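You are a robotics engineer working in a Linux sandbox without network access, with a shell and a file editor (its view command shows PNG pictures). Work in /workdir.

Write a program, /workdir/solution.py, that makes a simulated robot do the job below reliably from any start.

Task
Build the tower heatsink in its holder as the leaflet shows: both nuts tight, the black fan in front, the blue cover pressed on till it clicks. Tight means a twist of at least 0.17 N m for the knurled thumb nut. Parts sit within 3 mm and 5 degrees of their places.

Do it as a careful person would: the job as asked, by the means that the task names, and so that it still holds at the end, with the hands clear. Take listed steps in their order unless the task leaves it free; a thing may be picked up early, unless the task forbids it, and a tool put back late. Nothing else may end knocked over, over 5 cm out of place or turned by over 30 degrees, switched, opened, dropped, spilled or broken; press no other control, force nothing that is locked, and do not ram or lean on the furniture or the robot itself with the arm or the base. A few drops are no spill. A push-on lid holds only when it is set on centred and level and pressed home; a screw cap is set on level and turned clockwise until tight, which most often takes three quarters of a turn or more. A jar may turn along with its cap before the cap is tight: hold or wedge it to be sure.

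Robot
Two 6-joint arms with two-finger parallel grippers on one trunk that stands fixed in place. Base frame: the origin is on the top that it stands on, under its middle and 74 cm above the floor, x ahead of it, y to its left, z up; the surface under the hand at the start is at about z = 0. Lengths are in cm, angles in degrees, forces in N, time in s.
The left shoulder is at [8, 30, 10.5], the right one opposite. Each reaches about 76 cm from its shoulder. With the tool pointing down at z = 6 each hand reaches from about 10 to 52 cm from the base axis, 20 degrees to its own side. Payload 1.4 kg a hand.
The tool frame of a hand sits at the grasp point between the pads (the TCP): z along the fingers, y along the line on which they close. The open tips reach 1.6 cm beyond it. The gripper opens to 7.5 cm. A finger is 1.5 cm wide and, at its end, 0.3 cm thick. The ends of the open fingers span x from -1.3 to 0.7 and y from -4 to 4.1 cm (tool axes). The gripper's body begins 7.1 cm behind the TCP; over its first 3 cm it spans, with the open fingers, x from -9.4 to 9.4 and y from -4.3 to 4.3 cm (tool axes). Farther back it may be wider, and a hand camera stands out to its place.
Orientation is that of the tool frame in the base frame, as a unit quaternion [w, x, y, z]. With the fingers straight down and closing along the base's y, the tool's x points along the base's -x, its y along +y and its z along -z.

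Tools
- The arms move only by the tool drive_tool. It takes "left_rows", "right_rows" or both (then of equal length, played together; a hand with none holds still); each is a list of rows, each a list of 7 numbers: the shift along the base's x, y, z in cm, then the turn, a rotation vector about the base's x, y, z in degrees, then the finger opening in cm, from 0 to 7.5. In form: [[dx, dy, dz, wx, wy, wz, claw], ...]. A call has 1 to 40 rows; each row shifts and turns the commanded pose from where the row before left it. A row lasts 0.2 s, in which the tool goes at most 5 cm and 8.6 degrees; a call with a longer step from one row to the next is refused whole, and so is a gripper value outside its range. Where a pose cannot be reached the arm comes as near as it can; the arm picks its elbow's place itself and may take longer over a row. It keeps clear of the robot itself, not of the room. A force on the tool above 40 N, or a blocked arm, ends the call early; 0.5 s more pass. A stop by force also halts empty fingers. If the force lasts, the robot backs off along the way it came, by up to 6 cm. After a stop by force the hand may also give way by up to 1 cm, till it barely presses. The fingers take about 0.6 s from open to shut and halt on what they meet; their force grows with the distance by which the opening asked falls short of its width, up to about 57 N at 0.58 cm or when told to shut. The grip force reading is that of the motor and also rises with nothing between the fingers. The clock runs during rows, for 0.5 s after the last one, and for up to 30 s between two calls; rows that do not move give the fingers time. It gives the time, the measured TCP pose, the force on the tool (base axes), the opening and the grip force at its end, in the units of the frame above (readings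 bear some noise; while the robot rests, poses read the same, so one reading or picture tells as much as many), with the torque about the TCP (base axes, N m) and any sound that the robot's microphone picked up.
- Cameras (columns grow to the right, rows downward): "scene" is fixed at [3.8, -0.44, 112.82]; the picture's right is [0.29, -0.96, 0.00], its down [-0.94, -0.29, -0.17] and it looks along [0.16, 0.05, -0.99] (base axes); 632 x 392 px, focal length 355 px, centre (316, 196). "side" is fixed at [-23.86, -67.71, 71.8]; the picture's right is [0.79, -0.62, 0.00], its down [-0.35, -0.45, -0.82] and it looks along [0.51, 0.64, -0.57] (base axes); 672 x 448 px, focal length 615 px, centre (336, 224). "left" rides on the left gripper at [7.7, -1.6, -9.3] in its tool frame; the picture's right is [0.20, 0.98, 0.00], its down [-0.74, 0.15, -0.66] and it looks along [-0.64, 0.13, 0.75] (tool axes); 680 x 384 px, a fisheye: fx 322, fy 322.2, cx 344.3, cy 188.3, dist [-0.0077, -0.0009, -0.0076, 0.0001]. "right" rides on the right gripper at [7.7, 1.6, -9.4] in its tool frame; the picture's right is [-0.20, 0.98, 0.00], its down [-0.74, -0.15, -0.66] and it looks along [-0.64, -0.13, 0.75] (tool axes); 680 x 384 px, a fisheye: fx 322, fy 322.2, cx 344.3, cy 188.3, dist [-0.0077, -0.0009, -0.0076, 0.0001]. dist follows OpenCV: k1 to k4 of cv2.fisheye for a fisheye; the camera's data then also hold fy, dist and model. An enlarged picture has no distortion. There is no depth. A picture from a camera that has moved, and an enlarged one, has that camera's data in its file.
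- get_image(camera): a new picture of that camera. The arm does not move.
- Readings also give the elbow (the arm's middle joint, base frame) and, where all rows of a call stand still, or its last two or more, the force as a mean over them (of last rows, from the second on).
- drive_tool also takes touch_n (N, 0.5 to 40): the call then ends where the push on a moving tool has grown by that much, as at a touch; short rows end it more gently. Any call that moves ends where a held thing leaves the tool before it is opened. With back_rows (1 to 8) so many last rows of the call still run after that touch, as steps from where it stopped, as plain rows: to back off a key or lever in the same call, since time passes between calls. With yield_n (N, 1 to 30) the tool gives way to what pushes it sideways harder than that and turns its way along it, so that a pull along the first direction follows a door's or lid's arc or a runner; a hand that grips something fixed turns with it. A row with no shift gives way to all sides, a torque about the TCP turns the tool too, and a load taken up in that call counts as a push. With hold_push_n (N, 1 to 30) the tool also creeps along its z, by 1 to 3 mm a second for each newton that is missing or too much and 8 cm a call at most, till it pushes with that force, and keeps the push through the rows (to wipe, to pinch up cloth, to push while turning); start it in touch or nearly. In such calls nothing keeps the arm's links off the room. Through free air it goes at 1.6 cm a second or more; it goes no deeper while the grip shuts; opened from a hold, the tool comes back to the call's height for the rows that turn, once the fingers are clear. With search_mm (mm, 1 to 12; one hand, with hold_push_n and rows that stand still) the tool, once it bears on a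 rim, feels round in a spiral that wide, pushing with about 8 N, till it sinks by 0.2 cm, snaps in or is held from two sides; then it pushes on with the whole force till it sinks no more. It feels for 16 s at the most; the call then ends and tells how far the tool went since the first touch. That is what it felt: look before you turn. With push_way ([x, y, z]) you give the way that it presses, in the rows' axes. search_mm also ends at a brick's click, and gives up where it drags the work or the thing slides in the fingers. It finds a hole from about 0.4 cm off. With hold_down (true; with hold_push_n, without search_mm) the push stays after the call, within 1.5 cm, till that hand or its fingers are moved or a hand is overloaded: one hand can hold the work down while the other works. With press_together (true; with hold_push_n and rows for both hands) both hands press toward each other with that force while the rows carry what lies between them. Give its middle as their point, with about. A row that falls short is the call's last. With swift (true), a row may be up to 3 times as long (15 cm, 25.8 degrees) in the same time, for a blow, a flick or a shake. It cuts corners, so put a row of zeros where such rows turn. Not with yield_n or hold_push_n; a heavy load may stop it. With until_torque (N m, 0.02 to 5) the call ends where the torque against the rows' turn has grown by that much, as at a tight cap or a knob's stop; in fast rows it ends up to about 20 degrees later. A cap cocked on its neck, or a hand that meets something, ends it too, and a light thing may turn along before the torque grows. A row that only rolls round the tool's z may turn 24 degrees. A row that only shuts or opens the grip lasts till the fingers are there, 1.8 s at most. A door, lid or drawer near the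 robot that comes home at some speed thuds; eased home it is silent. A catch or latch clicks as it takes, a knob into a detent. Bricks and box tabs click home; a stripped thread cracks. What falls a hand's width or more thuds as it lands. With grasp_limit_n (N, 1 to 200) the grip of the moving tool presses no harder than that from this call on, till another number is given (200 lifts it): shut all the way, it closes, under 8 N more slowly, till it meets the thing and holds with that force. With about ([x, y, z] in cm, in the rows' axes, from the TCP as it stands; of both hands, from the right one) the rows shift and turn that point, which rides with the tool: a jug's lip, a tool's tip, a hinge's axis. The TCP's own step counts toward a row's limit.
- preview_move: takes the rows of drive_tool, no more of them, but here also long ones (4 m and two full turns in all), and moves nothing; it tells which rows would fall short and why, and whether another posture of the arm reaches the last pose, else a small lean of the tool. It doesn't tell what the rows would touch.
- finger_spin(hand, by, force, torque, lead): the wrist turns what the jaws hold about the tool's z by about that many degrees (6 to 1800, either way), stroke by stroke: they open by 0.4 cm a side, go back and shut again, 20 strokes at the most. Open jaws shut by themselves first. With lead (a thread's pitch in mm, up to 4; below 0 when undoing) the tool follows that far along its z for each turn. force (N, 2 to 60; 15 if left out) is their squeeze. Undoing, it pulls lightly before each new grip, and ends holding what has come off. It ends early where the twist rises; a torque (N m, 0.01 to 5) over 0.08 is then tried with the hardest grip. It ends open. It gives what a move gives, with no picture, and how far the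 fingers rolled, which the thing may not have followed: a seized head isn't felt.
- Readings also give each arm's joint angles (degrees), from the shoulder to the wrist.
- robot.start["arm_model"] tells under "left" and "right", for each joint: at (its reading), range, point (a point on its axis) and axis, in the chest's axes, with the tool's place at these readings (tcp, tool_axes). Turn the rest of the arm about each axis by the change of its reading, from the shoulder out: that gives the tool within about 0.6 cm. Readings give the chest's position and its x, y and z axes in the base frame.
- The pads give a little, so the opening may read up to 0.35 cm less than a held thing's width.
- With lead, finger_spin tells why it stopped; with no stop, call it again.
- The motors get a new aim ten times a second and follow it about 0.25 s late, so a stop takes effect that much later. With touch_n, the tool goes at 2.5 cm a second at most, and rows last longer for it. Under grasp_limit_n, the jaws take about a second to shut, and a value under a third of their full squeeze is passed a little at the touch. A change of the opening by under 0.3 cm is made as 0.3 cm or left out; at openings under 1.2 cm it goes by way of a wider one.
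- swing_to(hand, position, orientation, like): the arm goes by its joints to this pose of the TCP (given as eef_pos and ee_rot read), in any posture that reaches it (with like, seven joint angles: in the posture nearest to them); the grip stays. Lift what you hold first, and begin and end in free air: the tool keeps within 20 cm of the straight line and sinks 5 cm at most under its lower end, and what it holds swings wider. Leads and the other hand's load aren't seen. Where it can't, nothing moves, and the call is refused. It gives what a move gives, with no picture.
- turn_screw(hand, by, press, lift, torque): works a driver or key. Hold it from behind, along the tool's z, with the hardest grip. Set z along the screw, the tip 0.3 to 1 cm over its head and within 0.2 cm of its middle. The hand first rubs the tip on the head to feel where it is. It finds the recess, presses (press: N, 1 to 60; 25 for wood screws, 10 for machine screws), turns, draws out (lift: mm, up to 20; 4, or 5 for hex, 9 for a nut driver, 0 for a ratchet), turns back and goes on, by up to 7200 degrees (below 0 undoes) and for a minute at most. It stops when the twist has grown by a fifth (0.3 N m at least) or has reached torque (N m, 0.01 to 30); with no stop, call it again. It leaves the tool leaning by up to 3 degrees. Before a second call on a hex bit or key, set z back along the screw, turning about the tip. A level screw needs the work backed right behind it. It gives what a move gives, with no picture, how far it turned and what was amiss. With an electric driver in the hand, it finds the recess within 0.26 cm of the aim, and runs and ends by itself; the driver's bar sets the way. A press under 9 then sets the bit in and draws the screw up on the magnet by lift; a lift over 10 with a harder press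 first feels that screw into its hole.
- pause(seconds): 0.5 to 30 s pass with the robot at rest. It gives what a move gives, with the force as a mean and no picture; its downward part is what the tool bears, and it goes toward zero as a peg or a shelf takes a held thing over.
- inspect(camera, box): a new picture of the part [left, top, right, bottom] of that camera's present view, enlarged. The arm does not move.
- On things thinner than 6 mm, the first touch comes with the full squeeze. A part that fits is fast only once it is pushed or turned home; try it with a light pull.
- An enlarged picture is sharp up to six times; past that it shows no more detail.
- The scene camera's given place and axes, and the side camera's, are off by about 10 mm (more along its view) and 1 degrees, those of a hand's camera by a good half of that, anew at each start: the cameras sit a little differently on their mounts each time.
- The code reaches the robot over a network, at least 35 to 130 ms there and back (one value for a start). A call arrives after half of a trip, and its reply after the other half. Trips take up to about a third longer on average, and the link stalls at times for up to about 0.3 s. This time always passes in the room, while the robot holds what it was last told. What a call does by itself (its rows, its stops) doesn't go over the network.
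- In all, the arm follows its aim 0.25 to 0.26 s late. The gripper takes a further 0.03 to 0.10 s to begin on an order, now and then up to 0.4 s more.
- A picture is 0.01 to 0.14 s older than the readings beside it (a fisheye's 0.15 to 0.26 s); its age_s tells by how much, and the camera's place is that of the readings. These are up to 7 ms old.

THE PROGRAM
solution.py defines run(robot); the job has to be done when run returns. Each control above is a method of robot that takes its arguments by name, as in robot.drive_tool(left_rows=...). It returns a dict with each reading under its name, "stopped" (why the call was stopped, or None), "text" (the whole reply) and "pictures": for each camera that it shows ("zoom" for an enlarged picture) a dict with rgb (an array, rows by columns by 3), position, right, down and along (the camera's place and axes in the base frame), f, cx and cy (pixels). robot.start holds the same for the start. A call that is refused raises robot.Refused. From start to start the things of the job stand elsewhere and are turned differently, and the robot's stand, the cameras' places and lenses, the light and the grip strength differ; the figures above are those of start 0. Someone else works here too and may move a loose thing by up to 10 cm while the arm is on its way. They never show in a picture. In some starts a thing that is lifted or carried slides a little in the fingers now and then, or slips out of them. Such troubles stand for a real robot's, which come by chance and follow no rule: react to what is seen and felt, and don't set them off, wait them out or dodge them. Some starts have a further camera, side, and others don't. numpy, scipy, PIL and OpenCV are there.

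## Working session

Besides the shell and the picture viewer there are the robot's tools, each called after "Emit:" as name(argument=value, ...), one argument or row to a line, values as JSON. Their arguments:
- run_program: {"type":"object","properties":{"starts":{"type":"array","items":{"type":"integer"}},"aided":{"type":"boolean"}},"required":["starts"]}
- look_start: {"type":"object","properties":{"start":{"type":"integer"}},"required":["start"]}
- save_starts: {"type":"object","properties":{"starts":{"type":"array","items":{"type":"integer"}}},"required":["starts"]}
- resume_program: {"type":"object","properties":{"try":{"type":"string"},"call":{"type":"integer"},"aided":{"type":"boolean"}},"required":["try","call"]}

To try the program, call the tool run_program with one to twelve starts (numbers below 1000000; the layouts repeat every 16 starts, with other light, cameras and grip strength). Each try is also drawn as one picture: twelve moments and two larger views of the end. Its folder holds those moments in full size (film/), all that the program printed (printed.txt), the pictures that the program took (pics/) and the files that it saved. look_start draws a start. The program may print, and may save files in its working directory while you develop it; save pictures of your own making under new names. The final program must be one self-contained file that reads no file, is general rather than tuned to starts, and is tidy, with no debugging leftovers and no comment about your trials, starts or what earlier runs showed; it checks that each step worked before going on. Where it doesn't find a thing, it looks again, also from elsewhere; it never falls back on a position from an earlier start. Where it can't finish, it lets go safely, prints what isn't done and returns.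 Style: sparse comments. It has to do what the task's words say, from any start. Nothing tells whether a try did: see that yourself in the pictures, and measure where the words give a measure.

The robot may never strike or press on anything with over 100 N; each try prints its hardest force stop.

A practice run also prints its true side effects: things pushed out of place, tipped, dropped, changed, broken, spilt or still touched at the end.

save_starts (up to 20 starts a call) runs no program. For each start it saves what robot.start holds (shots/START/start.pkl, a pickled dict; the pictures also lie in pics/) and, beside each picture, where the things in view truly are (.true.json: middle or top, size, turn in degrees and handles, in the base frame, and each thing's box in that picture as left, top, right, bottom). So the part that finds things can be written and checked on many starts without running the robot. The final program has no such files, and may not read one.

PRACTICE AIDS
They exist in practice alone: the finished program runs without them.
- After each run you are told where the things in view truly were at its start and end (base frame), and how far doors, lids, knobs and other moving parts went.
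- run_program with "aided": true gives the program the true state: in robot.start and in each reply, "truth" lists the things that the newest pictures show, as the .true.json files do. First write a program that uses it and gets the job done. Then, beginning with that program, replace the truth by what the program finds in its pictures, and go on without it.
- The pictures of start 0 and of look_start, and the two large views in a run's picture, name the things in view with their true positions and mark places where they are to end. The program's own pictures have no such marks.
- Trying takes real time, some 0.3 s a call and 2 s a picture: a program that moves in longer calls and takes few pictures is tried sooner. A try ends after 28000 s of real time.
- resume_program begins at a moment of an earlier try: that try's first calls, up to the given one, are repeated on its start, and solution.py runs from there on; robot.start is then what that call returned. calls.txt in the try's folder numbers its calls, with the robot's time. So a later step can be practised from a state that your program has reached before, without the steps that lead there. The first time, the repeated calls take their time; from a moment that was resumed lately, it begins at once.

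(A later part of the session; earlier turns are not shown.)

View /workdir/v/a.png

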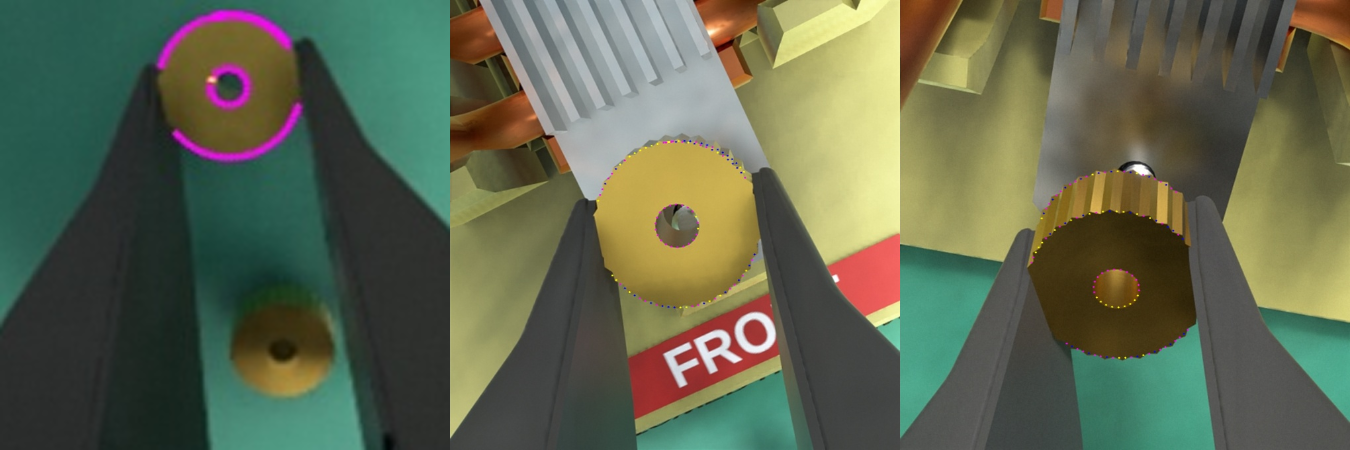

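```bash
cd /workdir; wc -l src/*; cat src/i_hands*
```

```text
   115 src/a_geo.py
   142 src/b_shape.py
   201 src/c_parts.py
   206 src/d_fit.py
    62 src/e_chain.py
   336 src/f_arm.py
   249 src/g_find.py
   342 src/h_bench.py
   495 src/i_hands.py
   365 src/j_steps.py
  2513 total

# ---------------------------------------------------------------- taking and setting down

FIRM, SLID = (0.12, 0.07, 0.12, 0.6, 0.8, 0.7), (0.3, 0.12, 0.3, 2, 5, 2)
# How far a part may move in its place.
PLAY = {"base": (0.04, 0.04, 0.01, 0.1, 0.1, 0.6), "pipe": (0.03, 0.03, 0.02, 0.5, 0.8, 0.4),
        "bar": (0.06, 0.06, 0.02, 0.3, 0.2, 0.8), "nut": (0.06, 0.06, 0.05, 1, 1, 1),
        "pack": (0.08, 0.08, 0.04, 0.3, 0.3, 0.7), "black fan": (0.1, 0.1, 0.05, 0.5, 0.5, 1),
        "white fan": (0.1, 0.1, 0.05, 0.5, 0.5, 1), "cover": (0.1, 0.1, 0.1, 1, 1, 1)}


class Grasp:
    """Where the finger tips go in a part's frame, how wide the part is there, and how the fingers come to it."""

    def __init__(self, tips, yaw, pitch, width, opening, come, merit=1.0):
        T = tool_at((0, 0, 0), yaw, pitch)
        corners = carry(T, [(FINGER[0, k], 0, TIP) for k in (1, 2)])
        self.T = pose(tips - np.r_[corners[:, :2].mean(0), corners[:, 2].min()]) @ T
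        self.before = pose(come) @ self.T
        self.width, self.opening, self.merit = width, opening, merit
        self.yaw, self.pitch = yaw, pitch  # dev
        self.span, self.shut, self.sort = (0, 0), self, (yaw, pitch // 20)

    def moved(self, T):
        other = copy.copy(self)
        other.T, other.before = T @ self.T, T @ self.before
        return other

    def askew(self, angle):
        """This grasp with the hand turned against the part, which comes into line as the fingers shut."""
        other = self.moved(swivelled(np.eye(4), self.T[:3, 3], angle * Z))
        other.opening, other.merit = min(self.opening + 0.05 * abs(angle), OPEN), self.merit * (0.7 - 0.01 * abs(angle))
        return other


def leaning(tips, yaw, pitches, width, opening, come, merit=1.0):
    """Grasps that differ in pitch; the first is the best."""
    return [Grasp(tips, yaw, pitch, width, opening, come, merit - 0.005 * abs(pitch - pitches[0])) for pitch in pitches]


def any_lean(tips, yaw, width, opening, height, merit=1.0):
    return leaning(tips, yaw, (20, *range(-20, 20, 5), *range(25, 51, 5)), width, opening, height * Z, merit)


def shifted(tips, way, *details):
    """Grasps at the middle of two faces, and less good ones to both sides of it."""
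    return [g for k in (0, -1, 1) for g in any_lean(np.add(tips, k * way), *details, 1 - 0.3 * abs(k))]


CARRYING = {
    "base": shifted((0, 0, 0.2), 1.5 * X, 0, 3.58, 5.4, 2.5) + any_lean((0, 0, 0.5), 90, 5.2, 5.9, 3.4, 0.8),
    "bar": shifted((0, 0, 0.2), 3 * X, 0, 2.8, 4.6, 2.6) + any_lean((0, 0, 0.95), 90, 4.4, 6, 2, 0.7),
    "nut": any_lean((0, 0, 0.35), 0, 2 * NUT_R, 3.8, 2.2),
    "pack": shifted((0, 0, 0.3), 2 * Y, 90, 5.2, 7, 2.7),
    "cover": shifted((0, 0, 0.2), 1.8 * Y, 90, 4.8, 6.6, 2.3),
}
CARRYING["black fan"] = CARRYING["white fan"] = [
    g for yaw in (90, -90) for g in shifted((-0.6, 0, 5.6), 1.8 * Y, yaw, 2.51, 4.4, 3.5)]
MAKESHIFT = {name: [g.askew(side * angle) for g in grasps for side in SIDES for angle in (10, 20, 30, 40)
                    if g.width / np.cos(np.radians(angle)) + 3 * np.tan(np.radians(angle)) < 7.2]
             for name, grasps in CARRYING.items() if name != "nut"}
# The base is too heavy to come into line, but its studs can be taken from any side.
MAKESHIFT["base"] = [g for yaw in range(0, 360, 15)
                     for g in leaning((-STUD_X, 0, 1.5), yaw, (30, 45, 15, 0, -15), 0.49, 2.4, 2.4 * Z, 0.7)]


def when_lying(turn, tips, yaw, width, opening, pitches=range(-40, 51, 5)):
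    """Grasps from above for a part that lies turned; the tips' place is given in the part's frame."""
    grasps = [Grasp((0, 0, 0), yaw + back, pitch, width, opening, Z).moved(pose(tips, np.negative(turn)))
              for back in (0, 180) for pitch in pitches]
    for grasp in grasps:
        grasp.before, grasp.shut = grasp.T @ pose(-2.5 * Z), grasp
    return grasps


def from_below(grasp, slant):
    """A grasp for a fan on its rails: one finger slides under its edge at a slant, the other one comes down on it."""
    under = grasp.T[:3, 3] + TIP * grasp.T[:3, 2] + grasp.opening / 2 * X
    other = grasp.moved(pose((1.3 - under[0]) * X) @ swivelled(np.eye(4), under, slant * np.cross(grasp.T[:3, 2], X)))
    other.before, other.merit = pose(-3 * grasp.T[:3, 2]) @ other.T, 1.2 - 0.01 * slant
    return other


FAN_ENDS = [g for turn, z in ((ON_FOOT, 6.7), (ON_HEAD, 1.3))
            for g in when_lying(turn, (-0.55, 0, z), 90, 2.51, 4.4, range(-30, 31, 15))]
RIGHTING = {
    "base": when_lying(ON_SIDE, (0.75, 0.3, 0.55), 0, 1.1, 2.6, (-15, 0, 15)),
    "pipe": when_lying(ON_BACK, (PIPE_R, 0, 4), 0, 2 * (LEG_Y + PIPE_R), OPEN)
    + [g for y, z, yaw in [(0, PIPE_R, 90), *itertools.product((-LEG_Y, LEG_Y), (5, 2.5, 8), [0])]
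       for g in when_lying(ON_BACK, (PIPE_R, y, z), yaw, 2 * PIPE_R, 2.4, range(-40, 51, 10))],
    "bar": when_lying(ON_SIDE, (0, -0.2, 0.9), 0, 1.8, 3.4) + when_lying(ON_HEAD, (3.3, 0, 1.2), 0, 2.8, 4.6),
    "nut": when_lying(ON_SIDE, (0, -0.3, 0.62), 0, NUT_H, 2.8, (0,))
    + when_lying(ON_HEAD, (0, 0, 1.05), 0, 2 * NUT_R, 3.8),
    "pack": when_lying(ON_SIDE, (0, 2.2, 1), 90, 5.2, 7) + when_lying(ON_BACK, (-1, 0, 1), 90, PACK_H, 3.6),
    "cover": when_lying(ON_SIDE, (0, 1.8, 0.7), 90, 4.8, 6.6) + when_lying(ON_BACK, (-0.8, 0, 0.7), 90, 1.4, 3)
    + when_lying(ON_HEAD, (0, 2.4, 1.15), 90, 4.8, 6.6),
}
RIGHTING["black fan"] = RIGHTING["white fan"] = [
    *(g for side in SIDES for g in when_lying(ON_FRONT, (0.9, side * 4.19, 5.5), 0, 0.58, 2)),
    *(g for side in SIDES for g in when_lying((90 * side, 0, 0), (0, 3 * side, 4), 90, 3.61, 5.4, range(-30, 31, 15))),
    *FAN_ENDS, *(from_below(g, slant) for g in FAN_ENDS for slant in (20, 30))]
LIFT = {name: 5 if name == "pipe" else 3.5 for name in PLAY}
HANDY = (24, -2, 0)
AFTER = {}  # dev


def headroom(T, opening):
    """How high the lowest point of a hand is at each of these poses."""
    balls = hand_balls(round(opening, 1), 0)
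    return (carry(T, balls[:, :3])[..., 2] - balls[:, 3]).min(-1)


def releases(body, rest, grasp):
    """Poses in which a part can be let go so that it comes to this rest, each with its pose after that."""
    found = []
    for T in rest.rest @ turns_of(body):
        lean, corners = unit((T @ grasp.T)[:3, 2] * [1, 1, 0]), carry(T, body.shape.corners)
        balance = np.degrees(np.arctan2((corners @ lean).max(), corners[:, 2].max() / 2))
        for angle in np.arange(0, np.clip(balance - 20, 1, 41), 5):
            tilted = pose(turn=angle * np.cross(Z, lean)) @ T
            part, hand = carry(tilted, body.shape.corners)[:, 2].min(), headroom(tilted @ grasp.T, grasp.opening) + 0.05
            if hand - 0.01 * angle > part - 0.03 * angle:
                found.append((angle, raised(tilted, -min(part, hand - 0.01 * angle)), T))
    found.sort(key=lambda f: f[0])
    second = [f for f in found[1:] if f[0] == found[0][0] + 10 * (found[0][0] > 0)]
    return [f[1:] for f in found[:1] + second[:1]]


class Hands(Bench):
    def from_stand(self, arm, q, opening):
        P, radii = arm.balls(q, opening)
        return self.stand.gaps(P[:, :-2], radii[:-2]).min(1)

    def allowed(self, arm, grasp, place):
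        q = arm.solve([place @ grasp.T, place @ grasp.before])[0]
        return all(arm.allows(posture, grasp.opening) for posture in q[self.from_stand(arm, q, grasp.opening) < 1.3])

    def freedom(self, arm, body, places, grasps):
        """For each place of a body and each grasp: above 0 where the arm can come to it and lift it."""
        T, before = (np.reshape([[place @ getattr(g, key) for g in grasps] for place in places], (-1, 4, 4))
                     for key in ("T", "before"))
        q, free = np.zeros((len(T), 6)), np.zeros(len(T))
        openings = np.tile([g.opening for g in grasps], len(places))
        for opening in set(openings):
            ok = openings == opening
            free[ok] = headroom(T[ok], opening) > -0.1
            for poses in (T, before, raised(T, LIFT[body.name])):
                ok &= free > 0
                if ok.any():
                    q[ok], room = arm.solve(poses[ok], None if poses is T else q[ok])
                    free[ok] = np.minimum(free[ok], (room - ROOM) / 12)
                ok &= free > 0
                if ok.any():
                    clear = arm.clearance(q[ok], opening, [body, self.top, self.stand], other=False) - 0.25
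                    near, wrist = self.from_stand(arm, q[ok], opening), arm.model(q[ok])[2][:, 3:, 2].min(1)
                    near = np.maximum(near - 0.25, 0.05 * (near + 2.4))
                    free[ok] = np.min([free[ok], clear, near, (wrist - 7) / 3], 0)
        return np.maximum(free.reshape(len(places), -1), 0) * [g.merit for g in grasps]

    def options(self, arm, body, grasps):
        """Ways to take a body where it stands, as (freedom, arm, grasp, pose of the body); the best first."""
        places = [body.T @ turn for turn in turns_of(body)]
        free = self.freedom(arm, body, places, grasps) * [0.6 ** body.tried.count((arm, g.sort)) for g in grasps]
        eyes = np.array([(place @ g.before @ arm.mount)[:3, 3] for place in places for g in grasps])
        for b in [b for b in self.around(body, 40) if b.name != "pipe"]:
            hidden = b.shape.hides(carry(inv(b.T), body.middle() + 0.5 * Z), carry(inv(b.T), eyes))
            free[hidden.reshape(free.shape)] *= 0.1
        return sorted(((free[i, k], arm, grasps[k], places[i]) for i, k in np.argwhere(free)), key=lambda o: -o[0])

    def spots(self, body, rest, away):
        """Free places on the table that lie at least so far away from the holder, the handier ones first."""
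        P = lattice((14, 44), (-42, 30), 0.3, 23)
        P = P[(norm(P - self.holder.T[:3, 3]) > away) & (norm((P - body.middle())[:, :2]) > 2.5)]
        size = norm(carry(rest, body.shape.frame)[:, :2]).max()
        room = np.min([b.shape.distance(carry(inv(b.T), P), 12) for b in self.obstacles()
                       if b not in (body, self.top)], 0) - size
        order = np.argsort(norm(P - HANDY) - 4 * np.minimum(room, 4))
        return P[order][room[order] > 1.2] * [1, 1, 0]

    def best_spot(self, body, carrier, grasp, release, rest, arm, grasps, away):
        """Where a carrier can best leave a body for the arm to take it, with the merit of that place."""
        best, turns = (0, None), turns_of(body)[::3 if body.name == "nut" else 1]
        spots = self.spots(body, rest, away)[:96]
        for k in range(0, len(spots), 8):
            places = np.array([flat(*p, yaw) for p in spots[k:k + 8] for yaw in range(0, 360, 30)])
            free = self.freedom(carrier, body, places @ release, [grasp])[:, 0] / grasp.merit
            places, free = places[free > 0], free[free > 0]
            if len(places):
                then = np.max([self.freedom(arm, body, places @ rest @ turn, grasps).max(1) for turn in turns], 0)
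                merit = np.minimum(then, free + 0.2) + free / (20 + k / 8)
                best = next(((merit[i], places[i]) for i in np.argsort(-merit)[:6]
                             if merit[i] > best[0] and self.allowed(carrier, grasp, places[i] @ release)), best)
            if best[0] > 0.6:
                break
        return best

    def relay(self, body, arm, grasps, away=0):
        """Tries to move a body to where the arm can take it, or to a handier place or rest; tells if there is a way."""
        rests, upright = RESTS[body.name], body.kind is KINDS[body.name]
        choice = CARRYING.get(body.name, grasps) if upright else RIGHTING[body.name]
        ways = [o for a in self.arms for o in self.options(a, body, choice)]
        if upright and max([o[0] for o in ways], default=0) < 0.3:
            ways += [o for a in self.arms for o in self.options(a, body, MAKESHIFT.get(body.name, choice))]
        least = 0 if upright or body.tried.count(False) > 2 or body.name == "pipe" else 0.1
        ways = sorted((o for o in ways if o[0] > least), key=lambda o: -o[0])
        for k, rest in enumerate(rests[:1 if upright else rests.index(body.kind) + 1]):
            onward = [g for g in RIGHTING[body.name] if any(releases(body, r, g.shut) for r in rests[:k])]
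            tried, plans = set(), []
            for free, carrier, grasp, place in ways:
                if len(tried) >= 5 or (carrier, grasp.sort) in tried or not self.allowed(carrier, grasp, place):
                    continue
                for release, T in releases(body, rest, grasp.shut):
                    tried.add((carrier, grasp.sort))
                    taker = (carrier, onward) if onward else (arm, grasps)
                    merit, spot = self.best_spot(body, carrier, grasp.shut, release, T, *taker, away)
                    if merit * free > least:
                        plans.append((merit * free, carrier, grasp, place, spot @ release, spot @ T))
                if plans and max(p[0] for p in plans) > 0.4 * free:
                    break
            if plans:
                merit, carrier, grasp, place, release, T = max(plans, key=lambda p: p[0])
                note('relay', body.name, carrier.side, merit, k, release[:3, 3], turn_of(release), grasp is grasp.shut, grasp.yaw, grasp.pitch)
                if self.pick(carrier, body, grasp, place):
                    body.kind, body.home = rest, (release, T)
                    self.set_down(carrier)
                    if not upright:
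                        self.examine(body)
                return True
        return False

    def shove(self, body):
        """Pushes a part that no hand can take to a better place; a push beside its middle also turns it."""
        balls, middle, others, plans = hand_balls(0, 0), body.middle(), self.around(body, 50), []
        grasps = CARRYING[body.name] if body.kind is KINDS[body.name] else RIGHTING[body.name]
        for heading, aside in itertools.product(range(0, 360, 30), (0, -1, 1)):
            frame = flat(*middle[:2], 0, heading)
            width = carry(inv(frame) @ body.T, body.shape.corners)[:, 1].max()
            line = lattice((-9, 0), 0.6 * aside * width, middle[2], 46)
            touching = line[body.gaps(carry(frame, line)[None], np.full(len(line), 0.5))[0] < 0]
            slides = [flat(far * (1 - 0.27 * abs(aside)), 0, 0, -5 * far * aside) for far in (3, 6)]
            moved = [Body(body.shape, frame @ slide @ inv(frame) @ body.T) for slide in slides]
            if not len(touching) or any(overlap(Body(a.shape, raised(a.T, 0.3)), b) for a in moved for b in others):
                continue
            pushes = [Grasp(touching[0] - (1.2, 0, 0.3), yaw, pitch, 0, 0, 3 * Z)
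                      for yaw in range(0, 360, 30) for pitch in (0, 15, 30, 45)]
            T, end = frame @ [g.T for g in pushes], moved[-1].middle()
            apart = body.gaps(carry(T, balls[:, :3]), balls[:, 3]).min(1) > 0.3
            stages = [frame @ pose(far * X) for far in (0, 3.5, 7.2)]
            free, arm = max(((apart * self.freedom(a, body, stages, pushes).min(0), a) for a in self.arms),
                            key=lambda way: way[0].max())
            if free.any():
                room = min([b.shape.distance(carry(inv(b.T), [end]), 10)[0] for b in others], default=10)
                then = max(self.freedom(a, body, [moved[-1].T], grasps).max() for a in self.arms)
                merit = min(free.max(), 0.3) + 2 * min(then, 0.6) + 0.05 * room - 0.04 * norm(end - HANDY)
                plans.append((merit, arm, T[free.argmax()], stages[-1] @ inv(frame)))
                AFTER[merit] = moved[-1].T  # dev
        if plans:
            _, arm, T, shift = max(plans, key=lambda plan: plan[0])
            note('TROUBLE shove', _, arm.side, T[:3, 3], T[:3, 2], carry(AFTER[_], 4 * Z), turn_of(AFTER[_]), AFTER[_] if 'SHIFT' in globals() else '')
            self.park(arm.other)
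            arm.jaws(0)
            arm.go(T, 0.3)
            arm.line(shift @ T, 0.5, touch_n=12)
            arm.line(raised(shift @ T, LIFT[body.name]))
            self.park(arm)
            arm.jaws(OPEN)

    def new_home(self, arm):
        """Chooses another place for the held body, by how it sits in the fingers now."""
        body, grasp = arm.held, arm.grasp.moved(inv(arm.grip) @ inv(arm.grasp.T))
        body.T = body.home[1]
        release, T = flat(*-body.T[:2, 3]) @ body.home
        merit, spot = self.best_spot(body, arm, grasp, release, T, arm, [grasp], 0)
        if merit:
            body.home = spot @ release, spot @ T

    def set_down(self, arm):
        """Lets the held body go at the first pose of its home, from which it comes to rest at the second."""
        release, T = arm.held.home
        level = np.allclose(release, T, atol=0.01)
        try:
            arm.go(raised(release, 2.5) @ inv(arm.grip), 0.3)
            self.lower(arm, release, beyond=1.0 * level, within=0.8)
        except Trouble as trouble:
            if not isinstance(trouble, Dropped) and arm.held.name != "pipe":
                self.new_home(arm)
            raise
        body = self.let_go(arm)
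        self.add(body.name, body).expect(nudge(T, gap(body.T, release) * [1, 1, 0, 0, 0, 1]), SEEN_FROM_AFAR)
        if level:
            self.study(arm, body)

    def fetch(self, body, arm, grasps):
        for _ in range(16):
            ways = self.options(arm, body, grasps) if body.kind is KINDS[body.name] or body.name == "pipe" else []
            way = next((way for way in ways if self.allowed(*way[1:])), None)
            if way and (len(body.tried) % 4 < 2 or body.name == "pipe"):
                if self.pick(arm, body, *way[2:]):
                    return
            elif not self.relay(body, arm, grasps):
                body.tried.append(bool(way))
                stuck = body.tried.count(False)
                note('TROUBLE no hand can take', body.name, bool(way))
                if stuck > 6:
                    break
                if not way:
                    if stuck < 6 and body.name != "pipe":
                        self.shove(body)
                    self.find_again(body, elsewhere=stuck == 6)
        raise Lost(f"the {body.name} can't be taken")

    def back_off(self, arm, T):
        """A pose behind T from which the camera has a wider view of what the hand would hold at T."""
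        back = -(T @ arm.mount)[:3, 2]
        poses = np.array([pose(a * back + b * Z) @ T for a, b in ((7, 3), (5, 4), (3, 5), (2, 3), (0, 3), (0, 0))])
        q, room = arm.solve(poses)
        return poses[np.minimum(np.minimum(arm.clearance(q), room - ROOM), 2).argmax()]

    def pick(self, arm, body, grasp, place):
        """Tells whether the body hangs in the fingers."""
        body.expect(place, body.doubt)
        body.tried.append((arm, grasp.sort))
        self.park(arm.other)
        if arm.claw != grasp.opening and arm.clearance(arm.q, grasp.opening)[0] > 1:
            arm.jaws(grasp.opening)
        arm.go(self.back_off(arm, place @ grasp.before), 1)
        arm.jaws(grasp.opening)
        for step in range(4):
            place = body.T
            if step:
                arm.go(place @ grasp.before, 0.2)
            if not self.study(arm, body):
                if step:
                    arm.go(self.back_off(arm, place @ grasp.before), 1)
                if not (step and self.study(arm, body)):
                    self.find_again(body)
                return False
            if self.freedom(arm, body, [body.T], [grasp]).max() == 0:
                return False
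            if step and norm(gap(body.T, place)[:3]) < 0.5:
                break
        if not self.take(arm, body, grasp):
            return False
        self.things.remove(body)
        body.home = body.T, body.T
        arm.line(raised(body.T @ grasp.T, LIFT[body.name]), 0.8)
        self.check_grip(arm, arm.look())
        if body.kind is RESTS[body.name][0] and grasp is grasp.shut and norm(gap(arm.grip, inv(grasp.T))[:3]) > 0.6:
            self.set_down(arm)
        return arm.held is body

    def take(self, arm, body, grasp):
        T = body.T @ grasp.T
        arm.settle(body.T @ grasp.before, 0.15)
        if all(arm.line(T, 0.5, touch_n=12) for _ in range(2)) and norm(gap(T, arm.T)[:3]) > 0.7:
            note('TROUBLE blocked', gap(T, arm.T))
            arm.line(body.T @ grasp.before)
            return False
        arm.settle(T, 0.2, 2)
        note('grasp miss', gap(T, arm.T))
        arm.jaws(0)
        note('width', arm.opening, grasp.width)
        if not max(grasp.width - 0.6, 0.2) < arm.opening < grasp.width + (0.25 if grasp is grasp.shut else 1.6):
            arm.jaws(grasp.opening)
            arm.line(body.T @ grasp.before)
            return False
        arm.held, arm.grasp, arm.grip = body, grasp.shut, inv(grasp.shut.T) @ grasp.T @ inv(arm.T) @ body.T
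        arm.grip[1, 3] = inv(grasp.shut.T)[1, 3]
        arm.first_grip = arm.grip
        return True

    def check_grip(self, arm, views):
        """Measures how the held body sits in the fingers."""
        body, camera, others = arm.held, views[0].camera, self.around(arm.held)
        tool = camera.T @ inv(arm.mount)
        doubt, camera.doubt = camera.doubt, None
        body.expect(tool @ arm.first_grip, spread(FIRM, tool) * (4 if body.name == "pipe" else 1))
        fit(views, [body], 0.2, others)
        firm, arm.grip = agreement(views, body, others), inv(tool) @ body.T
        body.expect(raised(tool @ arm.first_grip, -0.3), spread(SLID, tool) + spread((0, 0, 0.7, 0, 0, 0)))
        slid = fit_widely(views, body, body, others)
        note('grip', body.name, firm, gap(arm.grip, arm.first_grip), slid, gap(inv(tool) @ body.T, arm.first_grip))
        if slid > max(firm + 0.08, 0.3):
            note('SLID')
            arm.grip = arm.first_grip = inv(tool) @ body.T
        camera.doubt, body.T = doubt, tool @ arm.grip
        snap('grip', views, [body], others)
        for view in views:
            view.screens = [*view.screens[:1], (body.shape, inv(camera.T) @ body.T)]

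    def sight(self, arm, focus):
        views = arm.look()
        arm.zoom(views, focus)
        self.check_grip(arm, views)
        self.fix(arm, views)

    def bring_watcher(self, arm, target):
        found = [self.viewpoints(arm.other, target, far, range(-45, 46, 15), range(0, 61, 10)) for far in (21, 25)]
        T, q = (np.concatenate(part) for part in zip(*found))
        if not len(q):
            raise Trouble(f"the {arm.other.side} camera finds no place to watch from")
        aim = (T @ arm.other.mount)[:, :3, 2]
        best = norm(aim - unit([0.6, -1, -0.35])).argmin()
        note('watchers', len(q), aim[best])
        arm.other.jaws(OPEN)
        arm.other.swing(q[best])

    def watch(self, arm, focus):
        """Measures with the other hand's camera where the held body is."""
        views, body = arm.other.look(), arm.held
        arm.other.zoom(views, focus)
        camera = views[0].camera
        for view in views:
            view.screens = [*view.screens, (make_fingers(round(arm.opening, 1)), inv(camera.T) @ arm.T)]
        body.expect(arm.load, spread((0.25, 0.25, 0.25, 1, 1, 1)))
        self.things.append(body)
        self.fix(arm.other, views)
        self.things.remove(body)
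        doubt, camera.doubt = camera.doubt, None
        fit_widely(views[1:], body, body, self.built)
        camera.doubt = doubt
        fit(views, [*self.built, body], 0.1, self.things)
        note('watch', agreement(views, body, self.built), gap(body.T, body.prior), np.sqrt(np.diag(body.rest)))
        snap('watch', views, [*self.built, body])
        arm.grip = inv(arm.T) @ body.T

    def align(self, arm, goal, height, focus, within=0.1):
        """Brings the held body over its goal, by sight; goal gives a pose by the newest measures."""
        for _ in range(3):
            arm.settle(raised(goal(), height) @ inv(arm.grip), within, 3)
            self.sight(arm, focus)
            miss = gap(raised(goal(), height), arm.load)
            note('align', miss, truly(self, arm.held))
            if max(norm(miss[:2]), norm(miss[3:]) / 8) < within + 0.15:
                break

    def feed(self, arm, goal, mouth, focus):
        """Feels the held body past the rim that it meets at the height mouth over its goal."""
        rims = []
        for attempt in range(14):
            if attempt in (0, 1, 6, 10):
                self.align(arm, goal, mouth + 0.5, focus)
            T, shift = pose((*0.08 * spiral(max(attempt - 1, 0)), 0)) @ goal(), np.array([0, 0, mouth - 0.5])
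            arm.alight(raised(T, mouth + 0.2), 0.08)
            for k in range(4 if attempt else 5):
                arm.line(pose(shift) @ T @ inv(arm.grip), 0.15)
                miss = gap(arm.load, T)
                note('feed', shift, miss - [0, 0, mouth, 0, 0, 0], arm.force, attempt)
                if miss[2] < min(mouth - 0.22, np.median(rims or mouth) - 0.1):
                    return
                rims.append(miss[2])
                shift[:2] = np.clip(shift[:2] + 0.07 * spiral(k) - miss[:2], -0.6, 0.6)
            arm.line(raised(T, mouth + 0.5) @ inv(arm.grip), 0.3)
        raise Trouble(f"the {arm.held.name} doesn't go in")

    def lower(self, arm, T, force=8, beyond=0.4, within=0.3):
        """Lowers the held body till it bears on its place."""
        aim = T
        for k in range(9):
            arm.line(raised(aim, -beyond) @ inv(arm.grip), 0.3, touch_n=force + k)
            miss = gap(arm.load, T)
            note('lower', miss, arm.force)
            if miss[2] < within + 0.2 * max(k - 4, 0):
                return
            aim = pose((*spiral(k) * 0.11, 0)) @ T
            arm.line(raised(aim, miss[2] + 0.3) @ inv(arm.grip), 0.3)
            self.check_grip(arm, arm.look())
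            arm.settle(raised(aim, gap(arm.load, T)[2]) @ inv(arm.grip), 0.07, 2)
        raise Trouble(f"the {arm.held.name} sticks on its way down")

    def let_go(self, arm):
        body, grasp = arm.held, arm.grasp
        body.expect(arm.load)
        arm.held = None
        arm.jaws(grasp.opening)
        arm.line(body.T @ grasp.before @ inv(grasp.T) @ inv(body.T) @ arm.T, 0.8)
        return body

    def seated(self, arm, body, T):
        """Looks whether a part that was let go in the holder is in its place; else it is left as it was seen."""
        views = arm.look()
        body.expect(T, spread((0.2, 0.2, 0.3, 2, 2, 2)))
        arm.zoom(views, body.corners())
        fit(views, [*self.built, body], 0.3, self.things)
        near, close = agreement(views, body, self.built), body.T
        views[0].camera.doubt = None
        body.expect(raised(T, 0.4), spread((0.35, 0.35, 0.7, 5, 5, 4)))
        body.score = fit_widely(views, body, body, self.built)
        if body.score < near + 0.06:
            body.score, body.T = near, close
        miss = gap(body.T, T)
        note('seated', body.name, near, body.score, miss, truly(self, body))
        snap('seated', views, [*self.built, body])
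        least = 0.45 if body.name == "pipe" else 0.33
        return body.score > least and norm(miss[:2]) < 0.36 and abs(miss[2]) < 0.27 and norm(miss[3:]) < 5
```

```bash
cd /workdir; cat src/j_steps*
```

```text
# ---------------------------------------------------------------- the steps of the leaflet

BAR_Z, NUT_Z, THREAD_START, STUD_TOP, PIPE_TOP, LEAD = 2.2, 3.0, 3.45, PLATE + STUD_H, PLATE + 0.5 + PIPE_H, 0.08
PACKS_TOP, COVER_H, SNUG, TIGHT = COMB_TOP + 4 * PACK_H, 1.4, 0.14, 0.27
PIPE_PLACES, HOVER = (PITCH, 0, -PITCH), PIPE_TOP + 1.1
BUILDING = {
    "base": leaning((0, 0, 0.5), -90, (25, 20), 5.2, 5.9, 3.4 * Z),
    "pipe": leaning((0.6, 0, 5), 0, (45, 40, 50), 2 * (LEG_Y + PIPE_R), OPEN, -3 * X)
    + [Grasp((PIPE_R - 0.54 * np.cos(np.radians(pitch)), 0, 6), 0, pitch, 2 * (LEG_Y + PIPE_R), OPEN, -3 * X, 0.3)
       for pitch in (50, 55, 60)],
    "bar": leaning((3.9, 0, 0.2), 0, (0,), 2.8, 4.6, 2.6 * Z),
    "pack": leaning((0, -0.8, 0.9), 90, (25, 30, 35), 5.2, 7, 2.2 * Z),
    "black fan": leaning((-0.6, 0.7, 6.5), 90, (45, 40, 50, 55), 2.51, 4.4, 3.5 * Z),
    "white fan": leaning((-0.6, -0.7, 6.5), -90, (50, 40, 45, 55), 2.51, 4.4, 3.5 * Z),
    "cover": leaning((0, 0.4, 0.35), 90, (30, 35, 25), 4.8, 6.6, 2.2 * Z),
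}


class Job(Hands):
    def place(self, x, z, yaw=0.0):
        return self.holder.T @ flat(x, 0, z, yaw)

    def region(self, x, y, z):
        return carry(self.holder.T, lattice(x, y, z, 2))

    def over(self, name, x, z, yaw=0.0):
        """A place that is reckoned from where a built part was last seen."""
        T = [b for b in self.built[1:] if b.name == name][-1].T
        return flat(*T[:2, 3], 0, yaw_of(T)) @ flat(x, 0, z, yaw)

    def on_pipes(self, z):
        """The middle of the pipes' tips, at a height."""
        tips = np.array([carry(b.T, (0, 0, PIPE_H)) - x * self.holder.T[:3, 0]
                         for b, x in zip([b for b in self.built[1:] if b.name == "pipe"], PIPE_PLACES)])
        return flat(*(tips.min(0) + tips.max(0))[:2] / 2, z, yaw_of(self.holder.T))

    def next_one(self, name):
        if not self.named(name):
            return self.find(name)
        if name == "pipe":
            return min(self.named(name), key=lambda b: b.T[0, 3])
        return min(self.named(name), key=lambda b: norm(b.T[:2, 3] - self.holder.T[:2, 3]))

    def make_room(self, arm, tools):
        """Moves fans away that stand where the hand has to work."""
        balls = arm.balls(arm.solve(tools)[0], 5.0)
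        for fan in self.named("black fan") + self.named("white fan"):
            for _ in range(3):
                if fan.gaps(*balls).min() < 0.8:
                    self.relay(fan, self.right, BUILDING[fan.name], away=22)

    def install(self, name, arm, insert, seat, height, grasps=None):
        """Fetches a part and has insert bring it down to its seat from that height, as often as it takes."""
        grasps, body, reason = grasps or BUILDING[name], self.next_one(name), "it doesn't sit in its place"
        rooms = [arm.solve([raised(seat, z) @ g.T for z in (0, height)])[1].min() for g in grasps]
        grasps = [g for g, room in zip(grasps, rooms) if room >= min(max(rooms), 7) or name == "nut"]
        for _ in range(8):
            try:
                for hand in self.arms:
                    if hand.held and (hand is not arm or hand.grasp not in grasps):
                        self.set_down(hand)
                if body in self.things:
                    if seat[2, 3] < COMB_TOP:
                        self.make_room(arm, [seat @ flat(0, 0, z, yaw) @ g.T for g in grasps for z in (0, height)
                                             for yaw in np.linspace(*g.span, 6)])
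                    self.fetch(body, arm, grasps)
                    keep(self, 'held%d' % len(self.built))
                if arm.held:
                    insert(arm, seat)
                    self.let_go(arm)
                if self.confirm(arm, body, seat):
                    body.expect(seat, spread(PLAY[name]))
                    self.built.append(body)
                    return
            except Trouble as trouble:
                note('TROUBLE', trouble)
                reason = trouble
                if isinstance(trouble, Dropped):
                    self.after_slip(seat)
                elif arm.held:
                    self.check_grip(arm, arm.look())
        raise Lost(reason)

    def after_slip(self, seat):
        (arm,) = [a for a in self.arms if a.held]
        body = self.let_go(arm)
        note('slipped at', body.T[:3, 3])
        if not self.in_line(body.T, seat, 1.5):
            self.add(body.name, body)
            if body.name == "pipe" and self.in_line(body.T, body.home[1]):
                body.expect(body.home[1], SEEN_FROM_AFAR)
            else:
                self.find_again(body)

    def confirm(self, arm, body, seat):
        """Tells whether a part that was let go is in its seat; if not, it is taken or looked for again."""
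        if "fan" in body.name and self.seated(arm.other, body, seat):
            return True
        turn = flat(0, 0, 0, np.mean(arm.grasp.span))
        for again in (False, True):
            if again:
                arm.go(self.back_off(arm, seat @ turn @ arm.grasp.before), 1)
            if self.seated(arm, body, seat):
                return True
        unseen = body.score < 0.35
        if unseen:
            body.expect(seat)
        if body.name == "nut":
            body.expect(flat(*body.T[:3, 3], yaw_of(seat)) @ turn)
        arm.go(body.T @ arm.grasp.before)
        if not self.take(arm, body, arm.grasp):
            self.find_again(self.add(body.name, body))
        elif unseen and body.name != "nut":
            self.lower(arm, seat)
            self.let_go(arm)
            return True
        return False

    @staticmethod
    def in_line(A, B, within=2):
        return norm(A[:2, 3] - B[:2, 3]) < within

    def hover(self, arm, T):
        if self.in_line(arm.load, T) and arm.load[2, 3] < T[2, 3] + 1:
            arm.line(T @ inv(arm.grip), 0.4)
        else:
            arm.go(T @ inv(arm.grip), 0.3)

    def put(self, arm, goal, mouth, focus):
        self.hover(arm, raised(goal(), mouth + 1.1))
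        self.feed(arm, goal, mouth, focus)

    def set_base(self, arm, T):
        focus = self.region((-6, 6), (-3, 3), (1, 4))
        self.hover(arm, raised(T, 5.2))
        self.align(arm, lambda: T, 5.2, focus, 0.2)
        self.feed(arm, lambda: T, 0.42, focus)
        self.lower(arm, T)

    def set_pipe(self, arm, T):
        mouth = COMB_TOP - PLATE - 0.8
        (q,), (room,) = arm.solve(raised(T, mouth + 1.1) @ inv(arm.grip))
        if room > 0 and not self.in_line(arm.load, T):
            # A pipe may slide far down in the fingers on its way.
            near = arm.way_out(q)
            arm.go(arm.model(near)[0][0], 0.2)
            self.check_grip(arm, arm.look())
        self.put(arm, lambda: T, mouth, self.region((-2, 2), (-4, 4), (2, 9)))
        self.lower(arm, T)

    def set_bar(self, arm, T):
        if not self.in_line(arm.load, T) or arm.load[2, 3] > PIPE_TOP:
            # The wrist can't hold the bar level above the pipes, so its front end leads.
            for lean in range(17, 30, 3):
                top = T @ pose((3.9, 0, 12.6 + 0.16 * lean), (0, -lean, 0)) @ pose((-3.9, 0, 0))
                if arm.solve(top @ inv(arm.grip))[1][0] > 6:
                    break
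            self.hover(arm, top)
            self.align(arm, lambda: top, 0, self.region((-5.5, 5.5), (-3, 3), (12, 15)), 0.2)
        arm.line(raised(T, 4) @ inv(arm.grip), touch_n=12)
        self.feed(arm, lambda: self.over("base", 0, BAR_Z), STUD_TOP - BAR_Z, self.region((-5.5, 5.5), (-2, 2), (2, 5)))
        self.lower(arm, T)

    def stroke_span(self, arm, stud, grasp):
        """The longest span of yaws through which the hand can turn a nut on a stud."""
        yaws, free = np.arange(-60, 190, 2.0), True
        for z in (0, 1.8):
            q, room = arm.solve([stud @ flat(0, 0, z, yaw) @ grasp.T for yaw in yaws])
            spare = [b for b in self.built + self.things if b.name in ("base", "bar", "black fan", "white fan")]
            free &= (room > 1.5) & (arm.clearance(q, 3.0, spare, other=False) > 0.25)
        runs = np.flatnonzero(np.diff(np.r_[0, free, 0])).reshape(-1, 2) - [0, 1]
        return max(yaws[runs], key=np.ptp, default=np.zeros(2))

    def install_nut(self, x, pitches):
        grasps, stud = leaning((0, 0, 0.38), 0, pitches, 2 * NUT_R, 3.4, 2.2 * Z), self.place(x, NUT_Z)
        for grasp in grasps:
            grasp.span = self.stroke_span(self.right, stud, grasp)
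        note('spans', *[g.span for g in grasps])
        widest = max(np.ptp(g.span) for g in grasps)
        if widest < 16:
            raise Lost("the hand has no room to turn the nut")
        self.install("nut", self.right, self.set_nut, stud, 1.2, [g for g in grasps if np.ptp(g.span) > 0.8 * widest])

    def set_nut(self, arm, T):
        x, (low, high) = (inv(self.holder.T) @ T)[0, 3], arm.grasp.span
        turned, slides, rows, idle = 0, 0, int((high - low) / 7.5) + 1, [0.05]

        def start():
            return self.over("bar", x, THREAD_START, high - 4)

        def stroke(yaws):
            z = max(THREAD_START - LEAD * turned / 360, NUT_Z)
            return arm.solve([self.over("bar", x, z, yaw) @ inv(arm.grip) for yaw in yaws], arm.q)[0]

        def yaw_now():
            return wrap(yaw_of(inv(self.holder.T) @ arm.load) - high) + high

        def new_grip():
            back = stroke(np.linspace(yaw_now(), high, rows + 1)[1:])
            arm.follow(np.vstack([arm.aim, back]), [3.0] * (rows + 1))
            arm.aim = arm.aim + 0.25 * (arm.q - arm.aim)
            return back[[-1, -1]], [3.0, 0.0]

        if not self.in_line(arm.load, T, 0.6) or arm.load[2, 3] > THREAD_START + 0.15:
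            self.put(arm, start, STUD_TOP - THREAD_START, self.region((x - 1.5, x + 1.5), (-1.5, 1.5), (3, 5.5)))
            arm.line(raised(start(), -0.1) @ inv(arm.grip), 0.15)
        snug = arm.follow(stroke(np.linspace(yaw_now(), low, 2 * rows + 1)[1:]), until_torque=SNUG)
        arm.grip = arm.first_grip = inv(arm.grasp.T)
        while turned < 3600:
            q, claws = new_grip()
            if snug:
                arm.follow(q, claws)
                peak = 0
                for yaw in np.arange(high - 3, low - 1, -3):
                    arm.follow(stroke([yaw]))
                    peak = max(peak, arm.torque[2] - np.median(idle))
                    note('tighten', turned, yaw, yaw_now(), arm.torque, np.median(idle), arm.opening, truly(self, arm.held)[:40])
                    if peak > TIGHT and turned > 1500:
                        return
                # At the limit of their grip the fingers slide round the nut.
                snug, slides = peak > SNUG, slides + 1 if peak > 0.7 * TIGHT else 0
                if slides >= 3:
                    return
            else:
                q = np.vstack([q, stroke(np.linspace(high, low, rows + 1)[1:])])
                snug = arm.follow(q, claws + [0.0] * rows, until_torque=SNUG) or arm.torque[2] > np.median(idle) + SNUG
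                idle += [] if snug else [arm.torque[2]]
                note('stroke', turned, yaw_now(), arm.torque, arm.force, arm.opening, truly(self, arm.held)[:40])
            turned += high - low
        if arm.line(raised(arm.T, 2), 0.3, touch_n=8):
            self.let_go(arm)
            raise Lost("the nut doesn't get tight")
        nut = arm.held
        self.set_down(arm)
        self.examine(nut)
        raise Trouble("the nut doesn't catch on its thread")

    def set_pack(self, arm, T):
        focus = self.region((-3, 3), (-4.2, 4.2), (11, 16.5))
        self.put(arm, lambda: self.on_pipes(T[2, 3]), PIPE_TOP - T[2, 3], focus)
        self.lower(arm, T)

    def set_fan(self, arm, T):
        side = np.sign((inv(self.holder.T) @ T)[0, 3])
        focus = self.region((side, side * 5.2), (-4.5, 4.5), (11, 21))

        def at(out, y, z, tilt=0.0):
            T = self.over("pack", 0, PACKS_TOP) @ pose((side * (FAN_X + out), y, z), (-tilt, 0, 0))
            return T @ flat(0, 0, 0, 90 + 90 * side)

        def move(*where, pace=0.15):
            arm.line(at(*where) @ inv(arm.grip), pace)
            note('hook', gap(arm.load, at(0, 0, 0)), arm.force, arm.torque)
            return gap(arm.load, at(0, 0, 0))

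        def hook():
            """One rail dips beside the packs and slides along them into its groove; then the other one follows."""
            move(0.25, 0.25, 1.1, 4, pace=0.4)
            self.watch(arm, focus)
            arm.alight(at(0.25, 0.25, 0.6, 4))
            move(0.25, 0.25, -0.08, 4)
            for out in np.arange(0.1, -0.55, -0.1):
                if move(out, -0.48, -0.15, 4)[1] < -0.24:
                    break
            return move(0.7 * out, -0.42, -0.7, 3)[2] < -0.48

        aside = np.zeros(3)
        if not (self.in_line(arm.load, T, 0.7) and arm.load[2, 3] < PACKS_TOP - 1):
            self.hover(arm, at(0, 0, 1.8))
            self.check_grip(arm, arm.look())
            self.bring_watcher(arm, self.place(side * 2, 15)[:3, 3])
            if not any(hook() for _ in range(4)):
                raise Trouble(f"the {arm.held.name} doesn't go into its grooves")
            aside = side * 0.12 * X + 0.6 * gap(arm.load, at(0, 0, 0))[1] * Y
            arm.line(pose(aside) @ at(0, 0, -1.5) @ inv(arm.grip), 0.2)
        self.lower(arm, pose(aside) @ at(0, 0, -6.35), beyond=0, within=0.17)

    def set_cover(self, arm, T):
        focus, arm.snapped = self.region((-3, 3), (-4.2, 4.2), (11, 16)), False
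        self.put(arm, lambda: self.on_pipes(PACKS_TOP), PIPE_TOP - PACKS_TOP, focus)
        arm.line(self.on_pipes(T[2, 3]) @ inv(arm.grip), 0.15)

    def press_cover(self):
        arm = self.right
        T = self.on_pipes(PACKS_TOP) @ Grasp((0, 0, COVER_H), 45, 18, 0, 0, Z).T
        arm.go(raised(T, 3), 0.5)
        arm.jaws(0)
        for _ in range(3):
            arm.settle(raised(T, 0.7))
            for depth in np.arange(-0.3, 4, 0.3):
                if arm.line(raised(T, -depth), 0.15) or arm.snapped:
                    break
                note('press', depth, gap(arm.T, T), arm.force)
            arm.line(raised(T, 3), 0.5)
            if arm.snapped:
                return
        raise Lost("the cover doesn't click")

    def prepare(self):
        self.stand_back()
        self.survey()
        note([(b.name, b.T[:2, 3], round(yaw_of(b.T))) for b in self.things + self.built])
        for arm in self.arms:
            self.park(arm.other)
            self.calibrate(arm)
        for name in LOOSE:
            while len(self.named(name)) < KINDS[name].count:
                self.find(name)

    def steps(self):
        left, right, place = self.left, self.right, self.place
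        yield "finding the parts", self.prepare
        yield "the base", lambda: self.install("base", left, self.set_base, place(0, PLATE), 5.2)
        for x in PIPE_PLACES:
            yield "the pipes", lambda x=x: self.install("pipe", left, self.set_pipe, place(x, PLATE + 0.5), 4.3)
        yield "the clamp bar", lambda: self.install("bar", right, self.set_bar, place(0, BAR_Z), 4)
        yield "the front nut", lambda: self.install_nut(-STUD_X, (-30, -25, -20))
        yield "the back nut", lambda: self.install_nut(STUD_X, (0, -3, -6, 3, 6))
        for z in np.arange(COMB_TOP, PACKS_TOP - 1, PACK_H):
            yield "the fin packs", lambda z=z: self.install("pack", right, self.set_pack, place(0, z), HOVER - z)
        yield "the white fan", lambda: self.install("white fan", right, self.set_fan, place(FAN_X, COMB_TOP, 180), 9.8)
        yield "the black fan", lambda: self.install("black fan", right, self.set_fan, place(-FAN_X, COMB_TOP), 9.8)
        yield "the cover", lambda: self.install("cover", right, self.set_cover, place(0, PACKS_TOP + 0.15), 2)
        yield "pressing the cover on", self.press_cover

    def clear_away(self, arm):
        """Frees a hand and takes it away from the work."""
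        for k in range(5):
            try:
                if arm.held and k < 3 and not self.in_line(arm.load, self.holder.T, 6):
                    self.set_down(arm)
                elif arm.held:
                    if k < 4:
                        arm.line(raised(arm.T, -carry(arm.load, arm.held.shape.corners)[:, 2].min()), 0.3, touch_n=6)
                    self.let_go(arm)
                self.park(arm)
                return
            except Dropped:
                arm.held = None
            except (Trouble, self.robot.Refused):
                arm.aim = arm.q
        print(f"The {arm.side} hand may not be clear of the work.")

    def build(self):
        steps = list(self.steps())
        for k, (_, step) in enumerate(steps):
            if k < getattr(self, 'first', 0): continue  # dev
            try:
                step()
            except (Lost, Trouble, self.robot.Refused) as reason:
                print(f"Stopped: {reason}. Not done:", ", ".join(dict.fromkeys(name for name, _ in steps[k:])))
                note('GAVE UP', reason)
                break
            self.first = k + 1  # dev
            keep(self, 'step%02d' % k)
        else:
            print("The heatsink is built.")
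        for arm in self.arms[::-1]:
            self.clear_away(arm)


def run(robot):
    SPY[0] = robot = Spy(robot)  # dev
    Job(robot).build()
```

```bash
cd /workdir; cat /tmp/f.py; echo; grep -h "grip nut" runs/0[5-7]*/log.txt | wc -l; for d in runs/0[5-7]*; do grep -B1 "^.*SLID" $d/log.txt 2>/dev/null | grep "grip nut" | sed "s|^|$(basename $d) |"; done
```

```text
import glob,re,sys,collections
import numpy as np
want=sys.argv[1]
for f in sorted(glob.glob('runs/0[4-9]*/log.txt')):
    if int(f[5:8])<48: continue
    cur=None; seq=[]; out=[]
    for l in open(f):
        w=l.split()
        if len(w)<3: continue
        if w[1]=='grip': cur=w[2]
        if w[1]=='align' and seq and seq[-1]!='|': seq.append('|')
        if w[1]=='feed' and cur==want:
            v=[float(x) for x in re.findall(r'\[(.*?)\]',l)[1].split()]; seq.append(v[2])
            if v[2]<-.22:
                n=sum(x!='|' for x in seq); prev=[x for x in seq[:-1] if x!='|']
                out.append('%d:%s%.2f'%(n,'%.2f>'%np.median(prev) if prev else '',v[2])); seq=[]
    if out: print(f[5:-8].replace('_start','/'),' '.join(out).replace('-0.','-.'),end=' | ')

304
057_start7 282 grip nut 0.37 [-0.01  0.1  -0.09 -0.08 -0.    0.17] 0.51 [ 0.22  0.03 -0.48 -0.61 -0.    0.31]
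058_start51 453 grip nut 0.18 [ 0.04  0.04 -0.03  0.02 -0.    0.06] 0.49 [ 0.13  0.24 -0.18  0.02 -0.    0.51]
058_start51 473 grip nut 0.39 [ 0.05  0.02  0.13 -0.01  0.06 -0.  ] 0.51 [-0.08 -0.02  0.35 -0.07  0.49 -0.  ]
059_start6 365 grip nut 0.49 [-0.05  0.02  0.01  0.02  0.27 -0.01] 0.66 [-0.03 -0.01  0.07  0.72  4.13 -0.39]
067_start8 376 grip nut 0.33 [-0.01  0.03  0.06 -0.03  0.12 -0.03] 0.46 [-0.19  0.04  0.27 -0.22  2.41 -0.17]
070_start68 220 grip nut 0.63 [ 0.03 -0.01  0.   -0.   -0.08 -0.  ] 0.71 [-0.09 -0.03  0.03  0.29 -4.12  0.16]
```

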